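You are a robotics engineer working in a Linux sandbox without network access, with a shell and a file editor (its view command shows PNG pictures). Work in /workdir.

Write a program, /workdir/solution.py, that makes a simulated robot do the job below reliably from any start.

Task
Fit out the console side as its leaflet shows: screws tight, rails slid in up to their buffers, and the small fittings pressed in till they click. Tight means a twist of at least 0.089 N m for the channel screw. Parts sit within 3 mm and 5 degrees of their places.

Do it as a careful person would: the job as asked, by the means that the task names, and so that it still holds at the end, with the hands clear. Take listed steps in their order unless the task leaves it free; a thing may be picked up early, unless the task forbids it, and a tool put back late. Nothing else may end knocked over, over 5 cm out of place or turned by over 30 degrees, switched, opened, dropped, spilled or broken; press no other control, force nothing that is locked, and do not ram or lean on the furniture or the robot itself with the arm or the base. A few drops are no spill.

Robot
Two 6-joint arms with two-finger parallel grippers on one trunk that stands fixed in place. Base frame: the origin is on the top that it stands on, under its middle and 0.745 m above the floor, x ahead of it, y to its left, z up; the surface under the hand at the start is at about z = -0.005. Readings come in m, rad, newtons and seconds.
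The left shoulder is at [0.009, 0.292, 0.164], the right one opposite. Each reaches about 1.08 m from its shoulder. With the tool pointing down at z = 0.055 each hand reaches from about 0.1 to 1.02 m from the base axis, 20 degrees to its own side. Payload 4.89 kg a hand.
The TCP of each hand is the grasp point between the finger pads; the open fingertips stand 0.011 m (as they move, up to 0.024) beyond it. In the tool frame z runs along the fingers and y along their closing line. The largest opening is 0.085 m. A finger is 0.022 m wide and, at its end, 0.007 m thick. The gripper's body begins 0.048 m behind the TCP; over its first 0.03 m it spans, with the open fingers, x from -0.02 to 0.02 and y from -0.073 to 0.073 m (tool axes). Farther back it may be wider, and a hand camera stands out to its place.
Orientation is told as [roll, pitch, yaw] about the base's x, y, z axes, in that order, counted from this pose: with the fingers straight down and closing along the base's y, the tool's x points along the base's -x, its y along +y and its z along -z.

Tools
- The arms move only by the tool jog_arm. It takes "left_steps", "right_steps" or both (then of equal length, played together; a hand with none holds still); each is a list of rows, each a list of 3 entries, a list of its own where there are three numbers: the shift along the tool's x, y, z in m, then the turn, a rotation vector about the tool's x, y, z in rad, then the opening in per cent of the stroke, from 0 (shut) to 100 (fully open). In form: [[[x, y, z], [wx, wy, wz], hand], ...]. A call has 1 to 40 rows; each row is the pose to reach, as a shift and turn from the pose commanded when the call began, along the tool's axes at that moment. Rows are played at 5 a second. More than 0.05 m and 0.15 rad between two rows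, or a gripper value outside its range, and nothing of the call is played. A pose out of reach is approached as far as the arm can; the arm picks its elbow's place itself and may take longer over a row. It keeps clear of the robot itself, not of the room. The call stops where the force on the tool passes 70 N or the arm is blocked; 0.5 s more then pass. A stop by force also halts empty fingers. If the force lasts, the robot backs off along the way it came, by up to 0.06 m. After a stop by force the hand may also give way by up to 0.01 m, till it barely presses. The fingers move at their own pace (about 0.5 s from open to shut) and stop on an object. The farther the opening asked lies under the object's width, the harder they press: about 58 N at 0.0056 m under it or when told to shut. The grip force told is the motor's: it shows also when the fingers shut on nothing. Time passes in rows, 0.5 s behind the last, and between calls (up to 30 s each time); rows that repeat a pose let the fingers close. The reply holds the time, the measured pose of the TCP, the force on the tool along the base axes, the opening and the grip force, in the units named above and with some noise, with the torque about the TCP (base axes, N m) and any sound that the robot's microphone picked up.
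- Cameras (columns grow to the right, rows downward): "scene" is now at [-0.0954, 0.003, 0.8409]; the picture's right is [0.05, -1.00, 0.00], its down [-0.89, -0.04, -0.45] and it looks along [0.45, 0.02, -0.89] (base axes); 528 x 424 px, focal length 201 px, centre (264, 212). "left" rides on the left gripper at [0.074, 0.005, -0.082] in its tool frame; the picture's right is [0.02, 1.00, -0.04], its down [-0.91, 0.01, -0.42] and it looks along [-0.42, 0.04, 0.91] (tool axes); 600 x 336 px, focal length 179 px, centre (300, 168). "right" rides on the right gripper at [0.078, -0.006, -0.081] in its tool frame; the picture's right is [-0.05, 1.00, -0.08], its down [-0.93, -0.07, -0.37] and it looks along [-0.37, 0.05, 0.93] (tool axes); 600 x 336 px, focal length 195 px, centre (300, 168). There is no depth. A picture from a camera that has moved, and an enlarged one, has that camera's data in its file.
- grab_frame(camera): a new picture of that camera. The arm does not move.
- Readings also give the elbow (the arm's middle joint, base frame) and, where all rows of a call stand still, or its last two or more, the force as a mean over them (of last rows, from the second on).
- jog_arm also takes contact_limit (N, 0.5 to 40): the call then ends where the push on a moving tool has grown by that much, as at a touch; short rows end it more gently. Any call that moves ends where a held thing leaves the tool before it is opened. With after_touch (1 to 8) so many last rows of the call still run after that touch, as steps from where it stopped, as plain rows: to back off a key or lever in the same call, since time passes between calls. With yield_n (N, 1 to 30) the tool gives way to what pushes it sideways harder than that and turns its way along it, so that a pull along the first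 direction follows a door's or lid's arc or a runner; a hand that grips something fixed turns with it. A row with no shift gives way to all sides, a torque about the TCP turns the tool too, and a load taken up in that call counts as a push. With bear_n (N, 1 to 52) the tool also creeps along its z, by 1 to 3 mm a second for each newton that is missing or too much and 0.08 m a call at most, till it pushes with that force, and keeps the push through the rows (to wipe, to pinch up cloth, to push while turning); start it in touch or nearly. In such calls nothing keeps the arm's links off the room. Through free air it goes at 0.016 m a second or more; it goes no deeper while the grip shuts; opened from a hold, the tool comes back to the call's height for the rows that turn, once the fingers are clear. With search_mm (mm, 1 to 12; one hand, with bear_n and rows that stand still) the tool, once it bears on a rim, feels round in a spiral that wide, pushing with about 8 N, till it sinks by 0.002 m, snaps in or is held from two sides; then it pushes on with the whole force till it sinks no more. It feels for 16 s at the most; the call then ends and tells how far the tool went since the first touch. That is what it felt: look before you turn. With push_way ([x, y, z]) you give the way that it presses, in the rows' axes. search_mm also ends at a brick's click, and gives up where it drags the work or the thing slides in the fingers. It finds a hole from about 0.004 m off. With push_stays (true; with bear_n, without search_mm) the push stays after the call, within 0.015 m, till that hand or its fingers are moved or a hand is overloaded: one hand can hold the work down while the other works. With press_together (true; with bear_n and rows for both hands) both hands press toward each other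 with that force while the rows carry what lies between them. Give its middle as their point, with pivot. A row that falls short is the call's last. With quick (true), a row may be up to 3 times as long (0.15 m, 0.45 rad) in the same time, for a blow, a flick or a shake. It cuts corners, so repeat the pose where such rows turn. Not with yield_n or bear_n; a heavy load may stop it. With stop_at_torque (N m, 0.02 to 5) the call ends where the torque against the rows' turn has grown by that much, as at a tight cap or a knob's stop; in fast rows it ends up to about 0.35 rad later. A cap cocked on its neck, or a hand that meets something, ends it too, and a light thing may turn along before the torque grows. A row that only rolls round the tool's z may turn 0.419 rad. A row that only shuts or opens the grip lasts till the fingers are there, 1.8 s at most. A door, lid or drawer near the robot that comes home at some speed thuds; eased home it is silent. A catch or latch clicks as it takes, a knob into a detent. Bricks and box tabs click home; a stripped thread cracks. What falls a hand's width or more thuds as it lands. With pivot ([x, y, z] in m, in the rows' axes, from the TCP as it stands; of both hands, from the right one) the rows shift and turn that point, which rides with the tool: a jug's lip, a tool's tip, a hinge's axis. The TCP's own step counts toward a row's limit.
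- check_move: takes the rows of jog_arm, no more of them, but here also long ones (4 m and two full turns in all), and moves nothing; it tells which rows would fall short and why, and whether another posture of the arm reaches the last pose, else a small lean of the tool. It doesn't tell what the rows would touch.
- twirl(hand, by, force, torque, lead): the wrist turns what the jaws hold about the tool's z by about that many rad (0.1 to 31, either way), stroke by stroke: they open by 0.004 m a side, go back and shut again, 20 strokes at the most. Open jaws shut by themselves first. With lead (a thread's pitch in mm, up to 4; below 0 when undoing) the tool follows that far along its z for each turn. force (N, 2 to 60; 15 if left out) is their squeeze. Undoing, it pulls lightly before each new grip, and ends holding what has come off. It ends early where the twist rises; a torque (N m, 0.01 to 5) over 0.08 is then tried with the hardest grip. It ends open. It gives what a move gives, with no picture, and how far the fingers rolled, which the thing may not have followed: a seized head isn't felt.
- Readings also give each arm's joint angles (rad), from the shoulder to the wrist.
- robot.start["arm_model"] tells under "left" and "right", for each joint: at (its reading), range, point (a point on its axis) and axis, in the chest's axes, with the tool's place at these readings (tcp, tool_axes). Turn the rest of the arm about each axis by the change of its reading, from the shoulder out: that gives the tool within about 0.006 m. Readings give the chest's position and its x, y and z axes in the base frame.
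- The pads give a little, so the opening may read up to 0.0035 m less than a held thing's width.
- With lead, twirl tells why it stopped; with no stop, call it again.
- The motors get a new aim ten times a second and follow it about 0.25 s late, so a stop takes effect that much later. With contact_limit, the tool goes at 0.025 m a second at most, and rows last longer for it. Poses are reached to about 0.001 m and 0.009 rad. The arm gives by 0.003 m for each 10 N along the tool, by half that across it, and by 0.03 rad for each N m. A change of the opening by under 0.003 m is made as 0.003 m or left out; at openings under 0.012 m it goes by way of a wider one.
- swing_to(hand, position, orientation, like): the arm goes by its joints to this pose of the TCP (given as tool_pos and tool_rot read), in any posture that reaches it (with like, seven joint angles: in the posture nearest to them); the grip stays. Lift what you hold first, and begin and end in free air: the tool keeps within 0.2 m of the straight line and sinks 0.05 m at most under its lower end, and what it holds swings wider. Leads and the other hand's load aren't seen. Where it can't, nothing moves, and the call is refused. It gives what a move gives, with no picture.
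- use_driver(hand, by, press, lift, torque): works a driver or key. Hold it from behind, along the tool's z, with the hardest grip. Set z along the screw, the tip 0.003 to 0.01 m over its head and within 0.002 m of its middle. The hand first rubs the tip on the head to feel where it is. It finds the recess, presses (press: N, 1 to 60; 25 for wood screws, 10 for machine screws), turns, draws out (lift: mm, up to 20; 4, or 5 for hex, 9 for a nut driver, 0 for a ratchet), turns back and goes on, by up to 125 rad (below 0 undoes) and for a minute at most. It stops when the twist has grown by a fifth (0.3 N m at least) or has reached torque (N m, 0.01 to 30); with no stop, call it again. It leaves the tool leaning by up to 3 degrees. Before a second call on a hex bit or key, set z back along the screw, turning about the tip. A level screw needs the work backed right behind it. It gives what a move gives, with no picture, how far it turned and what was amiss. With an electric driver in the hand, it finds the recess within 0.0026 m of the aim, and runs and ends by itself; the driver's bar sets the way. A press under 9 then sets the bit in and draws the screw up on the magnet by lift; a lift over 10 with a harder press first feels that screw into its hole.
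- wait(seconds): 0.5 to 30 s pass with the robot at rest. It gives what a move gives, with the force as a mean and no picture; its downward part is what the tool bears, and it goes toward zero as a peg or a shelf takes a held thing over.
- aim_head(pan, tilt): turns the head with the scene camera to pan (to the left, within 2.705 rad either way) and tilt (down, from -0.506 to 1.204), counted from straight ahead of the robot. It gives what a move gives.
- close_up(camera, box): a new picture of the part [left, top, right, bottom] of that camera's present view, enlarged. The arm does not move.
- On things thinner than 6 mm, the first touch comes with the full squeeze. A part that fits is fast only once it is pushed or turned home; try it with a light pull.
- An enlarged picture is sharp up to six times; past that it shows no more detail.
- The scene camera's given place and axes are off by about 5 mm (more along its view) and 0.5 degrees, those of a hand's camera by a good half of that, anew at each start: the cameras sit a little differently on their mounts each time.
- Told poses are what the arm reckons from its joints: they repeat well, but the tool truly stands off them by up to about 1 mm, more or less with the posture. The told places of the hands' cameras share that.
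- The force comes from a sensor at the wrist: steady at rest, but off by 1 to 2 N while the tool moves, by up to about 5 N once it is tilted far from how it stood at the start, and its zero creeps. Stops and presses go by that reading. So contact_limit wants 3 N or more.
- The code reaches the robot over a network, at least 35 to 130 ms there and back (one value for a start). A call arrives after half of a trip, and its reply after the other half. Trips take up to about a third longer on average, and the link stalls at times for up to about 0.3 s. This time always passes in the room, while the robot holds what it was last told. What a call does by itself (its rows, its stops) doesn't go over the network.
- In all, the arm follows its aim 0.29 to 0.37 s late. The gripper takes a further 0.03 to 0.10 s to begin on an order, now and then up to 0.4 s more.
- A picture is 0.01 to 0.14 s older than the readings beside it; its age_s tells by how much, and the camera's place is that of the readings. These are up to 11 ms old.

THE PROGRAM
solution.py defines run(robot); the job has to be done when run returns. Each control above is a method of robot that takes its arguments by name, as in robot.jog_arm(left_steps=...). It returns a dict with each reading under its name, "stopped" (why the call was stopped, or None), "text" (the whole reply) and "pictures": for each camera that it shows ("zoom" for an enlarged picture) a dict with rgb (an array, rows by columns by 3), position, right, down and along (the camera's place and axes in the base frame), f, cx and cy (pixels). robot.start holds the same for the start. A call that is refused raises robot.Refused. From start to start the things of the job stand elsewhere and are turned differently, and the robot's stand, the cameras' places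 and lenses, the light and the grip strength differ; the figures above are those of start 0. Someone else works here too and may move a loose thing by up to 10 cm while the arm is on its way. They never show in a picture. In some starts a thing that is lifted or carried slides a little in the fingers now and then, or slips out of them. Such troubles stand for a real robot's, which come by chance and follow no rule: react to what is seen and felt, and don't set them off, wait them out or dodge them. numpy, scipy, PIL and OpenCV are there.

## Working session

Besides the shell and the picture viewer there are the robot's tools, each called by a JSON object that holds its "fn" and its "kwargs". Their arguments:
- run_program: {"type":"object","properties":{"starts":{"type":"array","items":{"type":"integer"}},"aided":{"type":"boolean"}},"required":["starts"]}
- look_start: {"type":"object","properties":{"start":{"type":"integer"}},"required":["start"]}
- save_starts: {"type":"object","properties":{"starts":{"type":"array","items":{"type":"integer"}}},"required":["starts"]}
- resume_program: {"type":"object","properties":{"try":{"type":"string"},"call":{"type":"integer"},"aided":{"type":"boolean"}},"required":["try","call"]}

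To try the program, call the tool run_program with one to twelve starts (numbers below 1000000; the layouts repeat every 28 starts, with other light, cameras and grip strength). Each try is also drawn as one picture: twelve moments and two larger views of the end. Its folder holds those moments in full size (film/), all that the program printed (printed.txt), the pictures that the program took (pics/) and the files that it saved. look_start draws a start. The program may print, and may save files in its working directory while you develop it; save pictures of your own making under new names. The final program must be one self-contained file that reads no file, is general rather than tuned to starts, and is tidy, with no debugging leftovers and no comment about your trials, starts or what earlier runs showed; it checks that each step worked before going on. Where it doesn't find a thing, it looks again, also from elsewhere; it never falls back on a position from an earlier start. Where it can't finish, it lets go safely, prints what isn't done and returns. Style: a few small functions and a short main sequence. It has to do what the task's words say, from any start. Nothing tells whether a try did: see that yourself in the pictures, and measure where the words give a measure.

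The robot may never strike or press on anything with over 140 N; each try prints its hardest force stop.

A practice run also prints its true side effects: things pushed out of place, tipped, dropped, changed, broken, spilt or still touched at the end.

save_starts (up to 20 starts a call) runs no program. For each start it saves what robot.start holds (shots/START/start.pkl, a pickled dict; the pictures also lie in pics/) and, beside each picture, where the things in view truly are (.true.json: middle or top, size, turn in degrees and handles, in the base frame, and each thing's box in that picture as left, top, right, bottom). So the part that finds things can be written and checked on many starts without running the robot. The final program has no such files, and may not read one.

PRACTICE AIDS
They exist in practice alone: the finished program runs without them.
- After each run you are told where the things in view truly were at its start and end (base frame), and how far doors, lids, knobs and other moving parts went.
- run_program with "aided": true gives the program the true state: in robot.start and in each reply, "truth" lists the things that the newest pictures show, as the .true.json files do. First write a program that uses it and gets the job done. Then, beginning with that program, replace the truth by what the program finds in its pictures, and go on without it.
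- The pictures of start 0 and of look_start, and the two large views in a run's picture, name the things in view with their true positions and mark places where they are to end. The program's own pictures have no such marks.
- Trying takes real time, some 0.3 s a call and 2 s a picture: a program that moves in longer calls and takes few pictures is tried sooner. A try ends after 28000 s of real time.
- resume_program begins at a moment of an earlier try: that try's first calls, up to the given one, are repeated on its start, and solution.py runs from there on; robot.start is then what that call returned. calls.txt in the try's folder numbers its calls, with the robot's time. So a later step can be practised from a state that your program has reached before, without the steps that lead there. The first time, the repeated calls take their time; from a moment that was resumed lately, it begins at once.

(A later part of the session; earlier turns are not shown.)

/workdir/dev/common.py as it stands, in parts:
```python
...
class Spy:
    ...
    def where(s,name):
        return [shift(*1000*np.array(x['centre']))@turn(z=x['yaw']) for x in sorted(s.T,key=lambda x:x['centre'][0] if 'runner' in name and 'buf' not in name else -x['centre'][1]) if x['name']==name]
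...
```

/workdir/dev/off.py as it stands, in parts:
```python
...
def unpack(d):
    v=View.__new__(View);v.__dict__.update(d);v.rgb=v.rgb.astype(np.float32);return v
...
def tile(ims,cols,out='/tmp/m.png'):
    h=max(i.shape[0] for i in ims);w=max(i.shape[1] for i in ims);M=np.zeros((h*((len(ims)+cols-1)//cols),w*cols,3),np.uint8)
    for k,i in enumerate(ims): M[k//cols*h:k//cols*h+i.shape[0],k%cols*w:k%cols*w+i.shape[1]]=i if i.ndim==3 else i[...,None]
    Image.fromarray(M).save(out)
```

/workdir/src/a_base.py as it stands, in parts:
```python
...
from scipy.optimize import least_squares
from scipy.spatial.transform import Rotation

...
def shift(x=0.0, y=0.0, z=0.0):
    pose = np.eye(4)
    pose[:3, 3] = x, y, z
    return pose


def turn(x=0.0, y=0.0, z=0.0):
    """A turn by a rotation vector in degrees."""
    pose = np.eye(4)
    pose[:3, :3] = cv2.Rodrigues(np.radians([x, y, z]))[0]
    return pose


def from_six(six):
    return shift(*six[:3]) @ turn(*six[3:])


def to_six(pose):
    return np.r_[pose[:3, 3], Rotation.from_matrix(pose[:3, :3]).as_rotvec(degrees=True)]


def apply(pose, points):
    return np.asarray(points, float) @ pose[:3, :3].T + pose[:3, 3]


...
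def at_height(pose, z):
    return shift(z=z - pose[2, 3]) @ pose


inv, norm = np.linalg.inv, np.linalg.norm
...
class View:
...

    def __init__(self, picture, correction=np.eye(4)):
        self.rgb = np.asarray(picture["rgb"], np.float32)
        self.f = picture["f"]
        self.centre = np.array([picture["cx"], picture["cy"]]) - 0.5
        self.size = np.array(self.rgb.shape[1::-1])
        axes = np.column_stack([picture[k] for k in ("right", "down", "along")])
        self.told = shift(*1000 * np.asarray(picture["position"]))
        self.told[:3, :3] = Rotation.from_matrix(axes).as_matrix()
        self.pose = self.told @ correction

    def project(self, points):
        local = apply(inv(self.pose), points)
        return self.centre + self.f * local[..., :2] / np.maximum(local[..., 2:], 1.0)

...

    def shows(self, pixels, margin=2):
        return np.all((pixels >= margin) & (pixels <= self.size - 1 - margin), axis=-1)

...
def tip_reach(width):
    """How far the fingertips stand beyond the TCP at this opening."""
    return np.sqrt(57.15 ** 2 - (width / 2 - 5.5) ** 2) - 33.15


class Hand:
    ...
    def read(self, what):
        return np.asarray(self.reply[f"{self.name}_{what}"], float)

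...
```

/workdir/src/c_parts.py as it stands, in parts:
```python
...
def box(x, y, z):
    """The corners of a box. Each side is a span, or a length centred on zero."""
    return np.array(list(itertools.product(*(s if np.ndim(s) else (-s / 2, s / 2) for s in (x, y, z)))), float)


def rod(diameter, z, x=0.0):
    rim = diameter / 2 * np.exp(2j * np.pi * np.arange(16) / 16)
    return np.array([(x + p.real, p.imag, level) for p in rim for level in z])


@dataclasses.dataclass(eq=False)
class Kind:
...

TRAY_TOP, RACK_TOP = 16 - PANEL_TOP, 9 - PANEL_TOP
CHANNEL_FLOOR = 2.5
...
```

{"fn": "run_program", "kwargs": {"starts": [1,12,4], "aided": true}}

```text
start 1: the program ran to its end; ended at 752 s after 535 calls; force stops 0; side effects: none; picture: runs/024_start1/film.png
truly, at the start (base frame, m): runner channel middle [0.182, 0.4, 0.003], turned -87.0 degrees; runner rail middle [0.348, 0.404, 0.012], turned -99.0 degrees; runner channel middle [0.274, 0.405, 0.003], turned -94.0 degrees; runner rail middle [0.426, 0.404, 0.012], turned -85.0 degrees; runner buffer middle [0.281, -0.175, 0.017], turned -84.0 degrees; release catch middle [0.321, -0.199, 0.011], turned -91.0 degrees; panel clip middle [0.276, -0.258, 0.011], turned -1.0 degrees; runner buffer middle [0.266, -0.215, 0.017], turned -86.0 degrees; release catch middle [0.319, -0.289, 0.011], turned -91.0 degrees; panel clip middle [0.274, -0.323, 0.011], turned -1.0 degrees; electric cross screwdriver middle [0.509, -0.27, 0.149], turned -129.0 degrees; way bar (green end pushed in: it drives in; red: o middle [0.505, -0.267, 0.099], slid to 0.005 (shut -0.005, open 0.005); cross screwdriver middle [0.562, -0.205, 0.091], turned -129.0 degrees; electric cross screwdriver shaft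 middle [0.51, -0.27, 0.046], turned to 0.1 degrees (shut 0.0, open 360.0); tool block middle [0.537, -0.237, 0.025], turned -129.0 degrees; console side middle [0.307, 0.072, 0.023], turned -91.0 degrees
truly, at the end (base frame, m): runner channel middle [0.352, 0.091, 0.036], turned -91.0 degrees; runner rail middle [0.268, 0.348, 0.015], turned -92.0 degrees; runner channel middle [0.262, 0.093, 0.036], turned -91.0 degrees; runner rail middle [0.266, 0.345, 0.028], turned -91.0 degrees; runner buffer middle [0.26, -0.02, 0.046], turned -91.0 degrees; release catch middle [0.268, 0.151, 0.046], turned -92.0 degrees; panel clip middle [0.259, -0.058, 0.039], turned 88.0 degrees; runner buffer middle [0.35, -0.022, 0.046], turned -91.0 degrees; release catch middle [0.355, 0.147, 0.046], turned -91.0 degrees; panel clip middle [0.351, -0.062, 0.045], turned 89.0 degrees; fluted dowel middle [0.2, 0.074, 0.039], turned -91.0 degrees; console side middle [0.307, 0.072, 0.023], turned -91.0 degrees; console side leaflet middle [0.582, 0.241, 0.123], turned -87.0 degrees
truly, parts that move: way bar (green end pushed in: it drives in; red: o slides from -5 (shut) to 5 (open) mm: 5 at the start, 5 to 5 on the way, 5 at the end; electric cross screwdriver shaft turns from 0 (shut) to 360 (open) degrees: 0.1 at the start, -7571.5 to 0.1 on the way, -7571.5 at the end
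panel [306.59  71.19  32.6  -91.17] [-0.3  -0.29 -0.49 -0.04]
SLID channel 137 [-1.9 -0.4  4.8] 3
channel 0.0 0.2
screw -1.6 -1.4 -1.3 1.8 s-1.4
(-50, -30, -70) the left camera cannot get a view
driver 15.4 15.5 15.4 15.7 1.4419803249860508
buffer 5.2 snap35 5.1 snap35
TROUBLE rail 323 the left arm does not get to its aim  [-296.  -44.   29.] 37.6
 lies [-276.  -43.  -31.    0.    0.   -1.] 6
TROUBLE rail 341 the left arm does not get to its aim left hand out of reach, approached as fa [-295.  -45.   31.] 37.6
 lies [-276.  -44.  -31.    0.    0.   -1.] 6
 lies [-273.  -46.  -18.    0.    0.    0.] 6
TROUBLE rail 344 no grasp  [-295.  -45.   80.] 60.400000000000006
TROUBLE rail 344 no grasp  [-295.  -45.   80.] 60.400000000000006
rail 
BAD catch 366 [ 1.   2.8 -6.1  0.   0.  -0.8] 11
BAD catch 387 [ 2.2  1.8 -6.1  0.   0.   0.2] 10
catch -2.8 -2.9
BAD clip 408 [-1.   0.9  1.4  0.   0.  -0.8] 0
BAD clip 430 [ 2.1 -1.3  7.4  0.   0.   0.2] 0
clip 6.8 6.6
BAD dowel 472 [ 0.   0.4  4.4  0.   0.  -0.8] 2
BAD dowel 493 [ 0.  -0.3  4.4  0.   0.   1.2] 3
BAD dowel 514 [-11.7   2.9   0.4   0.    0.   83.2] 89
BAD dowel 535 [-0.6  0.4  3.4  0.   0.   0.2] 4
TROUBLE dowel 535 no grasp  [   1. -107.   74.] 18.4
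dowel 7.1 snap35 9.4 9.9 11.0 9.6

start 12: the program ran to its end; ended at 820 s after 579 calls; force stops 0; side effects: none; picture: runs/024_start12/film.png
truly, at the start (base frame, m): runner channel middle [0.061, 0.21, 0.004], turned -83.0 degrees; runner rail middle [0.224, 0.241, 0.013], turned -79.0 degrees; runner channel middle [0.14, 0.232, 0.004], turned -84.0 degrees; runner rail middle [0.294, 0.264, 0.013], turned -79.0 degrees; runner buffer middle [0.286, -0.294, 0.018], turned -71.0 degrees; release catch middle [0.326, -0.349, 0.012], turned -77.0 degrees; panel clip middle [0.297, -0.417, 0.012], turned 13.0 degrees; runner buffer middle [0.277, -0.335, 0.018], turned -88.0 degrees; release catch middle [0.346, -0.436, 0.012], turned -77.0 degrees; panel clip middle [0.311, -0.48, 0.012], turned 13.0 degrees; channel screw middle [0.23, -0.34, 0.009], turned -77.0 degrees; channel screw middle [0.241, -0.389, 0.009], turned -77.0 degrees; fluted dowel middle [0.2, -0.403, 0.01], turned -77.0 degrees; fluted dowel middle [0.209, -0.442, 0.01], turned -77.0 degrees; fluted dowel middle [0.218, -0.481, 0.01], turned -77.0 degrees; fluted dowel middle [0.227, -0.52, 0.01], turned -77.0 degrees
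truly, at the end (base frame, m): runner channel middle [0.198, -0.079, 0.037], turned -77.0 degrees; runner rail middle [0.284, -0.05, 0.048], turned -77.0 degrees; runner channel middle [0.285, -0.059, 0.037], turned -77.0 degrees; runner rail middle [0.198, -0.08, 0.048], turned -77.0 degrees; runner buffer middle [0.309, -0.309, 0.018], turned -63.0 degrees; release catch middle [0.189, -0.021, 0.056], turned -77.0 degrees; panel clip middle [0.232, -0.227, 0.038], turned 103.0 degrees; runner buffer middle [0.311, -0.169, 0.046], turned -78.0 degrees; release catch middle [0.272, -0.001, 0.053], turned -77.0 degrees; panel clip middle [0.319, -0.207, 0.038], turned 103.0 degrees; fluted dowel middle [0.166, -0.222, 0.04], turned -67.0 degrees; console side middle [0.246, -0.09, 0.024], turned -77.0 degrees; cross screwdriver middle [0.503, -0.322, 0.092], turned -109.0 degrees; electric cross screwdriver middle [0.474, -0.403, 0.15], turned -109.0 degrees; tool block middle [0.49, -0.361, 0.026], turned -109.0 degrees; console side leaflet middle [0.489, 0.087, 0.124], turned -74.0 degrees
truly, parts that move: way bar (green end pushed in: it drives in; red: o slides from -5 (shut) to 5 (open) mm: 5 at the start, 5 to 5 on the way, 5 at the end; electric cross screwdriver shaft turns from 0 (shut) to 360 (open) degrees: 0.1 at the start, -7577.4 to 0.1 on the way, -7577.4 at the end
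panel [246.16 -89.46  32.84 -77.16] [ 0.36 -0.4   0.05  0.26]
SLID channel 89 [0.4 0.1 4. ] 3
SLID channel 113 [ 1.2 -0.5  5.1] 3
channel -0.5 -0.2
screw -0.1 -0.7 -0.3 2.5 s-0.5
driver 16.4 16.3 16.5 16.6 1.3705538708907112
BAD buffer 277 [136.   57.5 -27.8   0.    0.   14.2] 0
buffer unseen -1.3 2.3 snap35
BAD rail 323 [ 6.9 -0.2 -0.3  0.   0.   0.2] 0
rail 
BAD catch 371 [0.3 3.5 3.7 0.  0.  0.2] 0
catch 4.0 s4.4 1.0 snap20
clip 8.3 s1.8 snap35 7.5 s1.6 snap35
BAD dowel 579 [ 1.5  0.2  4.2  0.   0.  40.2] 5
dowel 6.9 snap35 8.7 snap35 10.6 snap35 9.4 snap35 9.2 snap35 10.4

start 4: the program crashed; ended at 244 s after 218 calls; force stops 0; side effects: none; picture: runs/024_start4/film.png
truly, at the start (base frame, m): runner channel middle [0.186, 0.399, 0.004], turned -81.0 degrees; runner rail middle [0.324, 0.408, 0.013], turned -81.0 degrees; runner channel middle [0.256, 0.406, 0.004], turned -85.0 degrees; runner rail middle [0.398, 0.459, 0.012], turned -62.0 degrees; runner buffer middle [0.265, -0.145, 0.018], turned -86.0 degrees; release catch middle [0.327, -0.193, 0.012], turned -87.0 degrees; panel clip middle [0.287, -0.256, 0.012], turned 3.0 degrees; runner buffer middle [0.284, -0.185, 0.018], turned -95.0 degrees; release catch middle [0.332, -0.283, 0.012], turned -87.0 degrees; panel clip middle [0.29, -0.32, 0.012], turned 3.0 degrees; electric cross screwdriver middle [0.441, -0.323, 0.15], turned -72.0 degrees; way bar (green end pushed in: it drives in; red: o middle [0.437, -0.325, 0.1], slid to 0.005 (shut -0.005, open 0.005); cross screwdriver middle [0.416, -0.243, 0.092], turned -72.0 degrees; electric cross screwdriver shaft middle [0.442, -0.323, 0.046], turned to 0.1 degrees (shut 0.0, open 360.0); tool block middle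 [0.429, -0.282, 0.026], turned -72.0 degrees; console side leaflet middle [0.584, 0.176, 0.124], turned -92.0 degrees
truly, at the end (base frame, m): runner channel middle [0.336, 0.098, 0.037], turned -87.0 degrees; runner rail middle [0.324, 0.408, 0.013], turned -81.0 degrees; runner channel middle [0.246, 0.093, 0.037], turned -87.0 degrees; runner rail middle [0.398, 0.459, 0.012], turned -62.0 degrees; runner buffer middle [0.265, -0.145, 0.018], turned -86.0 degrees; release catch middle [0.327, -0.193, 0.012], turned -87.0 degrees; panel clip middle [0.287, -0.256, 0.012], turned 3.0 degrees; runner buffer middle [0.284, -0.185, 0.018], turned -95.0 degrees; release catch middle [0.332, -0.283, 0.012], turned -87.0 degrees; panel clip middle [0.29, -0.32, 0.012], turned 3.0 degrees; channel screw middle [0.242, 0.163, 0.041], turned 2.0 degrees; channel screw middle [0.248, 0.049, 0.041], turned 3.0 degrees; channel screw middle [0.332, 0.168, 0.041], turned 2.0 degrees; channel screw middle [0.338, 0.054, 0.041], turned 3.0 degrees; fluted dowel middle [0.189, -0.146, 0.01], turned -87.0 degrees; fluted dowel middle [0.192, -0.186, 0.01], turned -87.0 degrees
truly, parts that move: way bar (green end pushed in: it drives in; red: o slides from -5 (shut) to 5 (open) mm: 5 at the start, 5 to 5 on the way, 5 at the end; electric cross screwdriver shaft turns from 0 (shut) to 360 (open) degrees: 0.1 at the start, 0.1 to 0.1 on the way, 0.1 at the end
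panel [292.22  75.34  33.06 -86.74] [-0.08  0.34 -0.1  -0.01]
SLID channel 129 [-2.4  0.3  5.4] 3
channel -0.4 0.3
screw -0.4 0.0 -0.2 2.5 s-1.2
Traceback (most recent call last):
  File "solution.py", line 508, in run
    try: body(robot,L,R,rec,D)
         ~~~~^^^^^^^^^^^^^^^^^
  File "solution.py", line 624, in body
    t=[t for t in robot.now if 'electric' in t['name']][0]
      ~~~~~~~~~~~~~~~~~~~~~~~~~~~~~~~~~~~~~~~~~~~~~~~~~^^^
IndexError: list index out of range
```

```bash
cd /workdir && cat >> dev/off.py <<'E'
def load(run): return pickle.load(open(f'/workdir/runs/{run}/D.pkl','rb'))
def small(im,s): return cv2.resize(np.asarray(im).astype(np.uint8),None,fx=s,fy=s,interpolation=cv2.INTER_AREA)
E
cat > /tmp/w.py <<'E'
exec(open('/workdir/dev/off.py').read())
D=load('024_start12'); ims=[]
for d in D:
    if d.get('kind')=='buffer': print(d['tag'],d['w'],[(t['centre'],t['yaw']) for t in d['T'] if 'buffer' in t['name']]); ims.append(d['v']['rgb'])
ims=ims[:2]+ims[3:5]
for k in ('channel','rail','screw','catch','clip','dowel'):
    for tag in ('pre','held'): ims.append([d for d in D if d.get('kind')==k and d['tag']==tag][-1]['v']['rgb'])
tile([small(i,.7) for i in ims],4)
E
python3 /tmp/w.py
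```

```text
pre 40.0 [([0.286, -0.294, 0.018], -71.0), ([0.277, -0.335, 0.018], -88.0)]
held 0.0 [([0.309, -0.309, 0.018], -63.0), ([0.277, -0.335, 0.018], -88.0)]
done 36.1 [([0.309, -0.309, 0.018], -63.0), ([0.277, -0.335, 0.018], -88.0)]
pre 40.0 [([0.309, -0.309, 0.018], -63.0), ([0.277, -0.335, 0.018], -88.0)]
held 26.0 [([0.309, -0.309, 0.018], -63.0), ([0.31, -0.169, 0.058], -78.0)]
done 35.7 [([0.309, -0.309, 0.018], -63.0), ([0.31, -0.17, 0.046], -78.0)]
```

View /tmp/m.png

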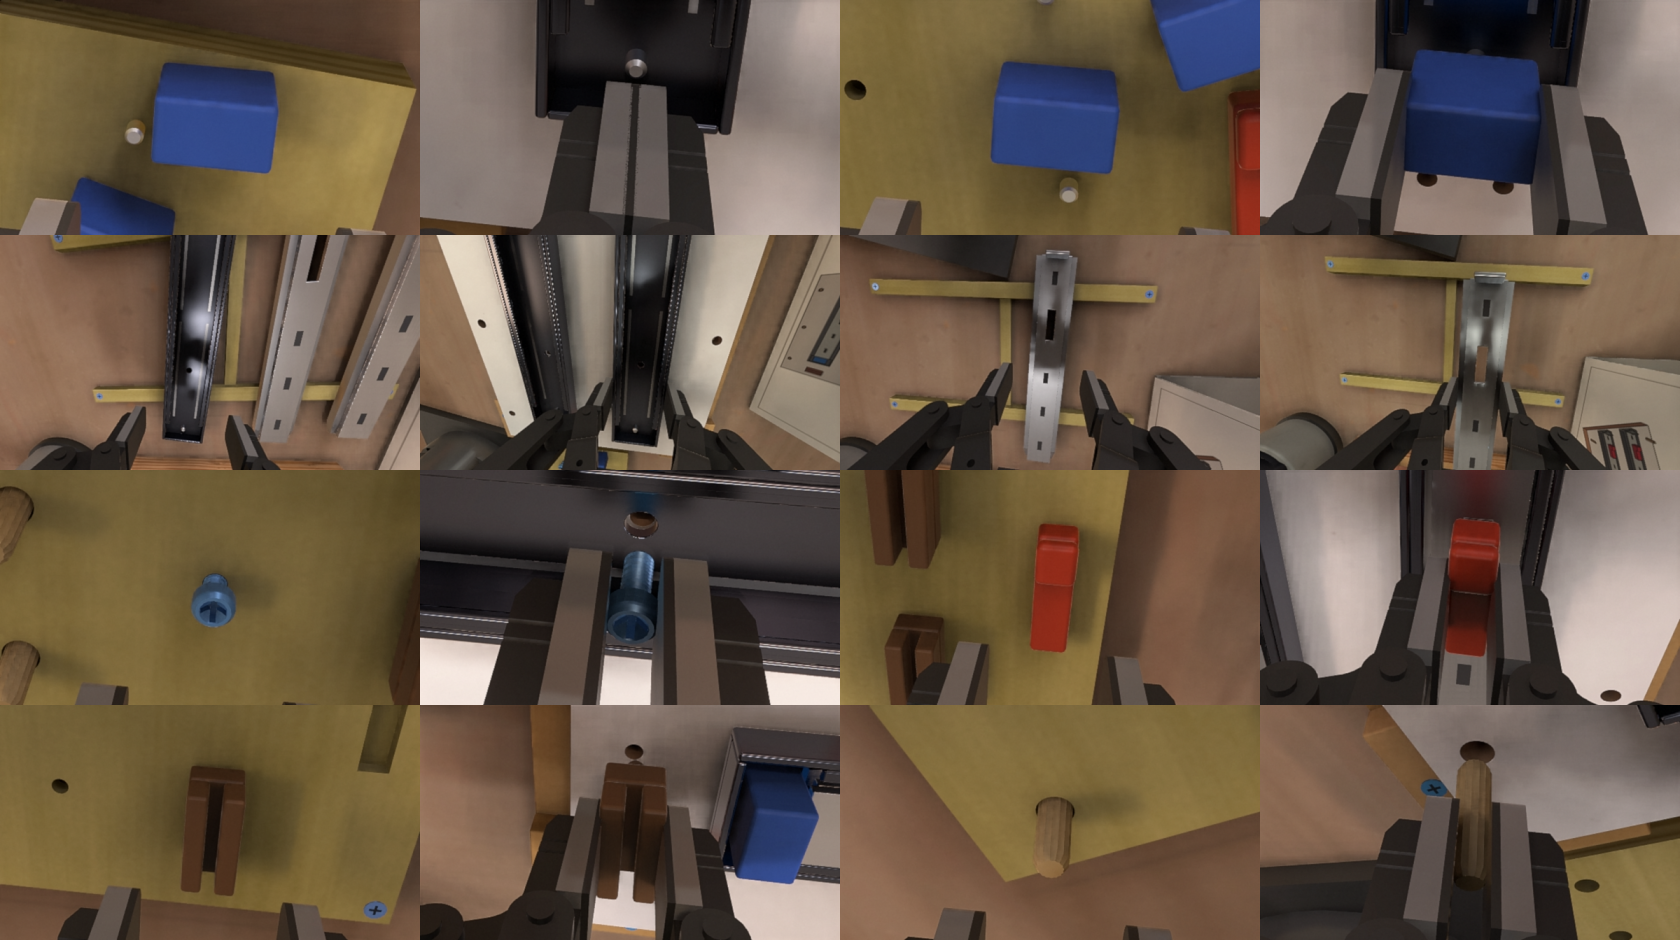

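```bash
cd /workdir
cat > /tmp/w.py <<'E'
exec(open('/workdir/dev/off.py').read())
ims=[]
for r in ('024_start1','024_start12'):
    D=load(r)
    for t in ('scene','scene_rack','scene_tray','scene_leaf','overz_rack','overz_tray','overz_drv','drvz','bit0','bit'):
        d=[d for d in D if d['tag']==t][0]; ims.append(small(d['v']['rgb'],.6)[:230,:360])
tile(ims,5)
E
python3 /tmp/w.py
```

```text
(no output)
```

View /tmp/m.png

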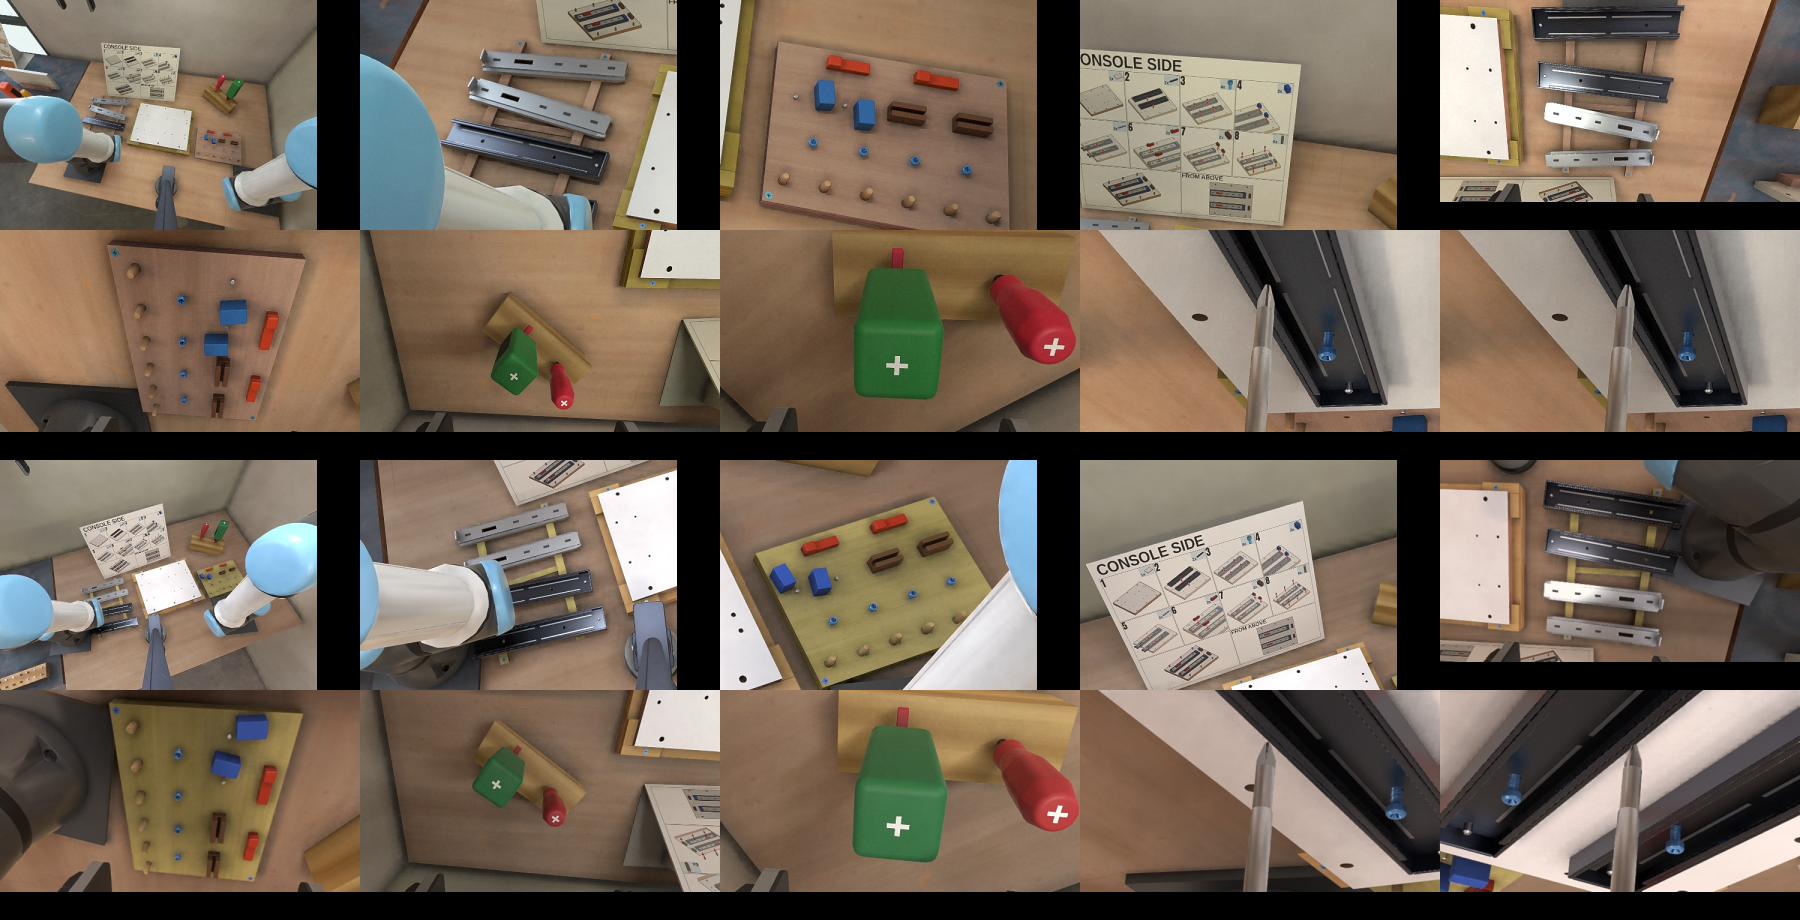

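```bash
cd /workdir && python3 - <<'E'
s=open('src/c_parts.py').read()
a=s.index('@dataclasses'); b=s.index('TRAY_TOP, RACK_TOP')
s=s[:a]+'''def planes_of(solid):
    return np.unique(ConvexHull(solid).equations.round(6), axis=0)


def edge_points(solid):
    """Points along the edges of a convex solid, each with the direction of its edge."""
    planes = planes_of(solid)
    on_plane = abs(solid @ planes[:, :3].T + planes[:, 3]) < 1e-3
    points = []
    for a, b in itertools.combinations(range(len(solid)), 2):
        if (on_plane[a] & on_plane[b]).sum() >= 2:
            edge = solid[b] - solid[a]
            count = max(1, round(min(norm(edge) / 1.2, 2 * np.sqrt(norm(edge)))))
            points += [(solid[a] + edge * (k + 0.5) / count, edge / norm(edge)) for k in range(count)]
    return points


@dataclasses.dataclass(eq=False)
class Kind:
    """A kind of thing, made of convex solids. Its frame has z up and x along it; the fingers close along y."""
    name: str
    solids: list
    colour: tuple
    turns: tuple = (0,)  # the turns about z that leave it as it is
    width: float = 0.0  # between the fingers
    tips: float = 0.0  # the level of the fingertips
    spots: tuple = (0,)  # where along x it may be held, the best first
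    entry: float = 0.0  # how far it goes into its seat

    def __post_init__(self):
        corners = np.vstack(self.solids)
        self.bounds = corners.min(0), corners.max(0)
        self.corners = corners[ConvexHull(corners).vertices]
        self.middle = np.mean(self.bounds, axis=0)
        self.planes = [planes_of(solid) for solid in self.solids]
        self.edges = np.array([point for solid in self.solids for point in edge_points(solid)])


def both_sides(*solids):
    return [solid * (1, side, 1) for solid in solids for side in (1, -1)]


ROUND = tuple(range(0, 360, 30))
CHANNEL = Kind("channel", [box(250, 45, (0, 2.5)), box((122.5, 125), 45, (0, 13.5)), rod(4.6, (2.5, 10), 113),
                           rod(5, (2.4, 2.6), -70), rod(5, (2.4, 2.6), 45),
                           *both_sides(box(250, (20, 22.5), (0, 13.5)), box((-125, 103), (16, 22.5), (11, 13.5)),
                                       box((-110, -9), (10.5, 13), (2.4, 2.6)), box((0, 101), (10.5, 13), (2.4, 2.6)))],
               (30, 32, 38), width=45, tips=3, spots=(10, 30, 50, 70, 85, 100, -20), entry=6)
RAIL = Kind("rail", [box(228, 27, (7.5, 12.3)), box((-114, -111.5), 20, (12.3, 26)), box((-65, -35), 7.5, (12.2, 12.4)),
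                     *(box((x - 5.5, x + 5.5), 4.2, (12.2, 12.4)) for x in (-94, 6, 46, 91)),
                     np.vstack([box((-114, 102), 38, (0, 7.5)), box((113, 114), 30, (2, 5.5))[4:]])],
            (150, 153, 160), width=38, tips=1, spots=(-15, -35, -55, 5))
SCREW = Kind("screw", [rod(8.8, (12.2, 15.7)), rod(4.6, (0.3, 12.2)), rod(5.6, (15.7, 15.9))],
             (55, 105, 155), ROUND, width=9, tips=10, entry=2.5)
BUFFER = Kind("buffer", [box(15.5, 25.7, (0.2, 20.8))], (38, 75, 165), (0, 180), width=26, tips=12.5, entry=8)
CATCH = Kind("catch", [box(43.5, 11.8, (0.2, 9.3)), box((-21.8, -10.2), 11.8, (9.3, 13.6))],
             (190, 48, 42), width=12, tips=2, spots=(0, -6, 6), entry=4)
CLIP = Kind("clip", [box(33.6, 15.8, (0.2, 8.5)), *both_sides(box(33.6, (2.1, 7.9), (8.5, 17.8)))],
            (100, 58, 46), (0, 180), width=16, tips=6, entry=8)
DOWEL = Kind("dowel", [rod(7.9, (0.5, 29.3))], (160, 120, 78), ROUND, width=8, tips=18, entry=12)
DRIVER = Kind("driver", [box(40.5, 40.5, (86, 219)), box(11, 2.6, (219.9, 220.1)), box(2.6, 11, (219.9, 220.1))],
              (45, 115, 55), (0, 90, 180, 270), width=42, tips=173, entry=64)
HAND_DRIVER = Kind("hand driver", [rod(28, (80, 186))], (190, 40, 52), ROUND)
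BLOCK = Kind("tool block", [box(190, 70, (0, 70))], (165, 120, 55), (0, 180))
LEAFLET = Kind("leaflet", [box(420, (0, 2), (0, 297))], (200, 195, 185))

'''+s[b:]
open('src/c_parts.py','w').write(s)
s=open('src/a_base.py').read()
s=s.replace("from scipy.spatial.transform","from scipy.spatial import ConvexHull\nfrom scipy.spatial.transform")
open('src/a_base.py','w').write(s)
E
cat > /tmp/w.py <<'E'
exec(open('/workdir/dev/off.py').read())
K={k.name:k for k in (CHANNEL,RAIL,SCREW,BUFFER,CATCH,CLIP,DOWEL)}
for r in ('024_start1','024_start12','024_start4'):
    D=load(r); PN=[d for d in D if d['tag']=='cal'][0]['PN']
    v=unpack([d for d in D if d['tag']=='done'][0]['v']); px=v.project(apply(PN,[(x,20,0) for x in range(-30,60,10)])).astype(np.float32)
    wh=np.median(cv2.remap(v.rgb,px[None],None,1)[0],0); print(r,'white',wh); wh/=wh.mean()
    def col(v,pts):
        c=np.median(cv2.remap(v.rgb,v.project(pts).astype(np.float32)[None],None,1)[0],0)/wh; return '%s %d'%((100*c/c.sum()).round().astype(int),c.mean())
    for n,k in K.items():
        o=[]
        for d in [d for d in D if d.get('kind')==n and d['tag']=='pre'][:2]:
            v=unpack(d['v']); o.append(col(v,apply(d['P'],k.middle+(0,0,.3*np.ptp(k.bounds,axis=0)[2])+np.random.uniform(-.25,.25,(60,3))*np.ptp(k.bounds,axis=0)))+' bg '+col(v,apply(d['P'],np.random.uniform(-1,1,(60,3))*(5,3,0)+(0,k.width/2+9,0))))
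        print('  ',n,' | '.join(o))
E
python3 /tmp/w.py
```

```text
024_start1 white [209.19 200.99 189.46]
   channel [30 32 37] 67 bg [39 33 28] 103 | [30 32 38] 71 bg [39 33 28] 128
   rail [32 34 34] 173 bg [40 33 27] 115 | [32 34 34] 155 bg [39 33 28] 114
   screw [21 31 48] 94 bg [41 32 27] 117 | [20 32 48] 83 bg [41 32 27] 98
   buffer [16 32 52] 82 bg [40 32 28] 86 | [16 32 52] 85 bg [40 32 28] 90
   catch [68 21 11] 60 bg [40 32 28] 84 | [67 21 12] 64 bg [40 32 28] 85
   clip [49 30 21] 26 bg [40 32 28] 74 | [43 31 26] 18 bg [41 32 27] 70
   dowel [42 33 25] 102 bg [41 32 27] 98 | [42 33 25] 111 bg [41 32 27] 115
024_start12 white [210.86 193.09 185.09]
   channel [30 33 37] 59 bg [38 33 29] 61 | [31 32 37] 39 bg [39 37 24] 101
   rail [32 33 35] 163 bg [38 33 29] 93 | [32 33 35] 91 bg [38 33 28] 72
   screw [19 32 50] 64 bg [40 37 22] 91 | [18 31 50] 52 bg [40 37 23] 77
   buffer [18 28 55] 90 bg [40 37 23] 96 | [18 28 54] 79 bg [41 37 23] 62
   catch [66 21 13] 62 bg [41 37 22] 90 | [65 21 13] 66 bg [42 37 21] 85
   clip [43 33 23] 38 bg [40 37 23] 81 | [47 32 21] 44 bg [41 38 21] 59
   dowel [41 35 24] 117 bg [41 37 22] 104 | [41 35 24] 114 bg [41 37 22] 98
024_start4 white [195.39 185.93 180.8 ]
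   channel [31 31 39] 56 bg [37 31 32] 84 | [30 31 38] 58 bg [37 31 31] 112
   rail 
   screw [19 33 48] 77 bg [41 34 25] 82 | [17 33 50] 67 bg [41 34 25] 95
   buffer 
   catch 
   clip 
   dowel 
```

```bash
cd /workdir && python3 - <<'E'
s=open('src/c_parts.py').read()
for a,b in (("(30, 32, 38)","(30, 32, 38)"),("(150, 153, 160)","(32, 33, 35)"),("(55, 105, 155)","(19, 32, 49)"),("(38, 75, 165)","(17, 30, 53)"),("(190, 48, 42)","(65, 20, 15)"),("(100, 58, 46)","(50, 28, 22)"),("(160, 120, 78)","(42, 34, 24)"),("(45, 115, 55)","(21, 52, 27)"),("(190, 40, 52)","(65, 16, 19)"),("(165, 120, 55)","(46, 36, 18)"),("(200, 195, 185)","(34, 34, 32)")): s=s.replace(a,b)
s=s.replace("    colour: tuple\n","    tint: tuple  # its shares of red, green and blue under white light, in per cent\n")
open('src/c_parts.py','w').write(s)
s=open('src/a_base.py').read()
s=s.replace('''    def __init__(self, picture, correction=np.eye(4)):
        self.rgb = np.asarray(picture["rgb"], np.float32)
''','''    def __init__(self, picture, correction=np.eye(4), white=1.0, fingers=()):
        self.rgb = (np.asarray(picture["rgb"]) / white).astype(np.float32)
        self.fingers = fingers  # solids that may stand in the way
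''')
s=s.replace('''    def shows(self''','''    def sample(self, image, pixels):
        """The values at the pixels of an image that has the picture's size."""
        rows = np.float32(pixels).reshape(-1, pixels.shape[-2], 2)
        values = cv2.remap(image, rows, None, cv2.INTER_LINEAR, borderMode=cv2.BORDER_REPLICATE)
        return values.reshape(pixels.shape[:-1] + image.shape[2:])

    def shows(self''')
open('src/a_base.py','w').write(s)
E
cat > src/d_sight.py <<'E'


# ---------------------------------------------------------------- finding things in pictures

WOOD = (40, 33, 27)


def finger_solids(tool, opening):
    half, tip = opening / 2 + 0.3, tip_reach(opening)
    solids = both_sides(box(22, (half, half + 6), (tip - 37, tip)),
                        box(15, (half + 6, half + 13), (tip - 40, tip - 7)),
                        np.vstack([box(38, (half + 1, half + 20), (tip - 45, tip - 38)),
                                   box(40, (6, 70), (-90, tip - 75))]))
    return [apply(tool, solid) for solid in solids + [box(60, 80, (-130, -72))]]


def likeness(kind, rgb):
    """How well each pixel has the kind's tint, from 0 to 1."""
    tint = 100 * (rgb + 1) / (rgb + 1).sum(-1, keepdims=True)
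    slack = max(3.5, 0.4 * norm(np.subtract(kind.tint, WOOD)))
    return np.exp(-0.5 * ((tint - np.float32(kind.tint)) ** 2).sum(-1) / np.float32(slack ** 2))


def first_hits(solids, eye, rays):
    """For each ray: how far it gets, and the solid and the face's normal that it meets there."""
    depth, index, normal = np.full(len(rays), 1e6), np.full(len(rays), -1), np.zeros((len(rays), 3))
    for k, planes in enumerate(solids):
        slope = rays @ planes[:, :3].T + 1e-12
        ways = -(planes[:, :3] @ eye + planes[:, 3]) / slope
        ways_in = np.where(slope < 0, ways, -np.inf)
        way_in = ways_in.max(1)
        hit = (way_in > 0) & (way_in < np.minimum(depth, np.where(slope > 0, ways, np.inf).min(1)))
        depth[hit], index[hit], normal[hit] = way_in[hit], k, planes[ways_in.argmax(1)[hit], :3]
    return depth, index, normal


class Trace:
    """The edges that a thing should show in a view, to be laid against the picture at a scale in mm."""

    def __init__(self, kind, pose, view, scale):
        eye, (points, tangents) = apply(inv(pose), view.pose[:3, 3]), kind.edges.transpose(1, 0, 2)
        distance = norm(points - eye, axis=1)
        across = np.cross(points - eye, tangents)
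        across /= norm(across, axis=1, keepdims=True)
        solids = kind.planes + [planes_of(apply(inv(pose), solid)) for solid in view.fingers]
        depth, index, normal = map(np.array, zip(*(
            first_hits(solids, eye, (points + way * across - eye) / distance[:, None]) for way in (0.02, -0.02))))
        bent = (normal[0] * normal[1]).sum(1) < 0.7
        edge = bent | (abs(depth[0] - depth[1]) > 0.08 / abs(normal[0] @ eye - (normal[0] * points).sum(1) + 1e-9) * distance)
        seen = edge & (abs(depth.min(0) - distance) < 1) & view.shows(view.project(apply(pose, points)), 3)
        on_thing = (index >= 0) & (index < len(kind.planes))
        self.view, self.points, self.across = view, points[seen], across[seen]
        self.inside = (1.0 * on_thing[0] - on_thing[1])[seen]  # 1 or -1 on the outline, by the side the thing is on
        self.share = seen.sum() / len(points)
        step = max(0.8, scale * view.f / distance.mean())
        self.scale = step * distance.mean() / view.f
        offsets = view.project(apply(pose, self.points + self.across)) - view.project(apply(pose, self.points))
        self.offsets = step * offsets / norm(offsets, axis=1, keepdims=True)
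        self.image = cv2.GaussianBlur(np.dstack([view.rgb, likeness(kind, view.rgb)]), (0, 0), 0.6 * step)

    def evidence(self, poses):
        """For each pose and edge point: how plain the edge is there, and how well the tint ends there."""
        pixels = self.view.project(self.points @ poses[:, :3, :3].transpose(0, 2, 1) + poses[:, None, :3, 3])
        a, b = (self.view.sample(self.image, pixels + way * self.offsets) for way in (1, -1))
        contrast = abs(a - b)[..., :3].sum(-1) / ((a + b)[..., :3].sum(-1) + 90)
        return contrast / (contrast + 0.08), (a - b)[..., 3] * self.inside


def fit(kind, views, guess, frame, spread):
    """Lays a thing's edges on the views. It may be off the guess by `spread` (mm, degrees) in the frame's axes.

    Gives its pose, and how clearly it shows there, from 0 to 1.
    """
    free = np.diag(spread)[np.flatnonzero(spread)]

    def poses(errors):
        six = errors @ free
        moves = np.tile(np.eye(4), (len(six), 1, 1))
        moves[:, :3, 3], moves[:, :3, :3] = six[:, :3], Rotation.from_rotvec(six[:, 3:], degrees=True).as_matrix()
        return frame @ moves @ inv(frame) @ guess

    def best_of(errors):
        scores = np.hstack([sum(trace.evidence(poses(errors))) for trace in traces]).mean(1)
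        return errors[np.argmax(scores - 0.004 * (errors ** 2).sum(1))]

    error, units = np.zeros(len(free)), np.eye(len(free))
    reach = max(0.8, min(max(spread[:3]), 0.3 * np.ptp(kind.bounds, axis=0)[:2].min()))
    for scale in np.geomspace(reach, 0.35, 5):
        pose = poses(error[None])[0]
        traces = [trace for trace in (Trace(kind, pose, view, scale) for view in views) if len(trace.points) > 8]
        if not traces:
            return guess, 0.0
        if scale == reach:
            error = best_of(np.random.default_rng(0).normal(0, 0.7, (400, len(free))))
        slopes = np.vstack([np.transpose([((apply(inv(pose) @ moved, trace.points) - trace.points) * trace.across).sum(1)
                                          for moved in poses(error + 0.01 * units)]) / trace.scale
                            for trace in traces]) / 0.01
        for way in 2 * list(np.linalg.svd(slopes, full_matrices=False)[2]):
            step = min(0.1, 0.25 / (abs(slopes @ way).max() + 1e-6))
            error = best_of(error + np.arange(-20, 21)[:, None] * step * way)
    pose = poses(error[None])[0]
    return pose, clearness(traces, pose)


def clearness(traces, pose):
    """How much better the edges lie on the pictures at this pose than a little beside it."""
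    gains = []
    for trace in traces:
        beside = [shift(*3 * trace.scale * trace.view.pose[:3, :2] @ (np.cos(a), np.sin(a))) for a in np.arange(0.4, 6.3, 0.785)]
        edges, tints = trace.evidence(np.array([np.eye(4)] + beside) @ pose)
        gains.append((edges + tints)[0] - np.median((edges + tints)[1:], axis=0))
    return float(np.concatenate(gains).mean())
E
cat >> dev/off.py <<'E'
K={k.name:k for k in (CHANNEL,RAIL,SCREW,BUFFER,CATCH,CLIP,DOWEL,DRIVER)}
TN={CHANNEL:('runner channel',3.75),RAIL:('runner rail',13),SCREW:('channel screw',8),BUFFER:('runner buffer',10.5),CATCH:('release catch',5),CLIP:('panel clip',5),DOWEL:('fluted dowel',15),DRIVER:('electric cross screwdriver',153)}
def truth(kind,src): return [(shift(*1000*np.array(t['centre']))@turn(z=t['yaw']-90*(kind is CLIP))@shift(z=-TN[kind][1]),t['tilt']) for t in src if t['name']==TN[kind][0]]
def whiteof(D):
    PN=[d for d in D if d['tag']=='cal'][0]['PN']; v=unpack([d for d in D if d['tag']=='done'][0]['v']); wh=np.median(v.sample(v.rgb,v.project(apply(PN,[(x,0,0) for x in range(-30,60,10)]))),0); return wh/wh.mean()
def viewof(d,wh=1,hand='L'):
    v=unpack(d['v']); v.rgb=(v.rgb/wh).astype(np.float32)
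    if 'fingers' not in d['v']: v.fingers=[] if 'scene' in d['tag'] else finger_solids(d[hand],d['w'] if hand=='L' else 70)
    return v
def draw(v,items,s=1,crop=None):
    im=np.clip(v.rgb,0,255).astype(np.uint8); im=cv2.resize(im,None,fx=s,fy=s,interpolation=cv2.INTER_CUBIC if s>1 else cv2.INTER_AREA)
    for kind,P,*txt in items:
        t=Trace(kind,P,v,.3)
        px=(v.project(apply(P,t.points))+.5)*s
        for p,i in zip(px,t.inside): im[int(p[1]),int(p[0])]=(0,255,0) if i else (255,255,0)
        if txt and len(px): cv2.putText(im,txt[0],tuple(px.mean(0).astype(int)+(8,0)),0,.4,(0,255,255))
    if crop and len(px):
        c=np.clip(px.mean(0).astype(int),(crop[0]//2,crop[1]//2),(im.shape[1]-crop[0]//2,im.shape[0]-crop[1]//2)); im=im[c[1]-crop[1]//2:c[1]+crop[1]//2,c[0]-crop[0]//2:c[0]+crop[0]//2]
    return im
E
cat > /tmp/w.py <<'E'
exec(open('/workdir/dev/off.py').read())
rng=np.random.default_rng(1); ims=[]
for r in ('024_start1','024_start12','024_start4'):
    D=load(r); wh=whiteof(D); PN=[d for d in D if d['tag']=='cal'][0]['PN']; seen=set()
    for d in D:
        if d['tag']!='pre': continue
        k=K[d['kind']]; v=viewof(d,wh); P=at_height(d['P'],PN[2,3]+(RACK_TOP if k in(CHANNEL,RAIL) else TRAY_TOP-{SCREW:5.6,DOWEL:12}.get(k,0))); R=[];t=time.time()
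        sp=(6,6,0,0,0,0 if k.turns==ROUND else 3 if k in(CHANNEL,RAIL) else 8)
        for n in range(3):
            G=P@from_six(rng.uniform(-.8,.8,6)*sp); Q,q=fit(k,[v],G,G,sp); R.append(np.r_[to_six(inv(P)@Q)[[0,1,5]],q])
        R=np.array(R)
        if k not in seen or np.ptp(R,axis=0).max()>.4 or abs(R).max()>1: print(r[4:],k.name,R.mean(0),np.ptp(R,axis=0),apply(inv(PN),Q[:3,3])[:2],'%.2fs'%((time.time()-t)/3))
        if k not in seen and '4' not in r[4:]: ims.append(draw(v,[(k,Q)],1,(230,330)))
        seen.add(k)
tile(ims,7)
E
python3 /tmp/w.py
```

```text
start1 channel [-0.17  0.83  0.23  0.26] [0.23 0.08 0.04 0.  ] [-333.07  -38.58] 0.20s
start1 screw [-0.03 -0.52  0.    0.3 ] [0.01 0.01 0.   0.01] [239.66 -72.25] 0.09s
start1 buffer [0.53 0.31 0.51 0.87] [0.08 0.03 0.16 0.01] [247.18 -20.18] 0.10s
start1 buffer [0.59 0.58 0.04 0.86] [0.03 0.06 0.46 0.  ] [287.47 -34.12] 0.10s
start1 rail [-0.54 -0.08  0.52  0.49] [0.02 0.05 0.04 0.  ] [-334.15   34.61] 0.13s
start1 catch [ 0.39 -0.16 -0.26  0.51] [0.05 0.05 0.04 0.  ] [270.2   19.78] 0.09s
start1 clip [ 0.03 -0.41 -0.21  0.6 ] [0.06 0.03 0.1  0.  ] [329.78 -24.28] 0.10s
start1 dowel [-0.25  0.02  0.    0.17] [0.06 0.03 0.   0.  ] [ 214.35 -115.23] 0.08s
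start12 channel [-0.76  0.61 -0.37  0.21] [0.04 0.1  0.05 0.  ] [-333.85 -113.33] 0.18s
start12 channel [-1.43  0.24 -0.55  0.21] [0.06 0.11 0.09 0.  ] [-338.45  -31.68] 0.17s
start12 screw [-0.73  0.11  0.    0.29] [0.02 0.03 0.   0.  ] [239.95 -71.34] 0.09s
start12 buffer [-0.17  0.37 -0.37  0.85] [0.01 0.07 0.1  0.01] [208.06  -6.28] 0.11s
start12 rail [-0.72 -0.09 -0.45  0.41] [0.03 0.11 0.06 0.  ] [-334.71  125.19] 0.13s
start12 catch [-0.54  0.29 -0.31  0.43] [0.08 0.03 0.17 0.  ] [270.3   20.45] 0.09s
start12 clip [-0.56  0.24 -0.11  0.41] [0.05 0.04 0.13 0.  ] [330.1 -23. ] 0.11s
start12 dowel [-0.78  0.75  0.    0.27] [0.07 0.04 0.   0.  ] [ 214.62 -114.18] 0.08s
start12 dowel [-1.1   0.39  0.    0.23] [0.08 0.04 0.   0.  ] [ 254.61 -113.91] 0.08s
start12 dowel [4.88 0.49 0.   0.16] [0.05 0.05 0.   0.  ] [ 298.28 -118.66] 0.08s
start12 dowel [6.62 0.47 0.   0.13] [0.07 0.02 0.   0.  ] [ 341.44 -117.48] 0.08s
start12 dowel [-0.86  0.44  0.    0.19] [0.59 0.09 0.   0.  ] [ 375.53 -113.68] 0.08s
start12 dowel [10.34  0.22  0.    0.07] [0.26 0.27 0.   0.  ] [ 424.64 -119.47] 0.07s
start4 channel [-0.76  0.1   0.14  0.24] [0.04 0.06 0.04 0.  ] [-332.95  -17.33] 0.17s
start4 screw [-0.37 -0.01  0.    0.29] [0.05 0.06 0.   0.01] [239.29 -71.93] 0.09s
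```

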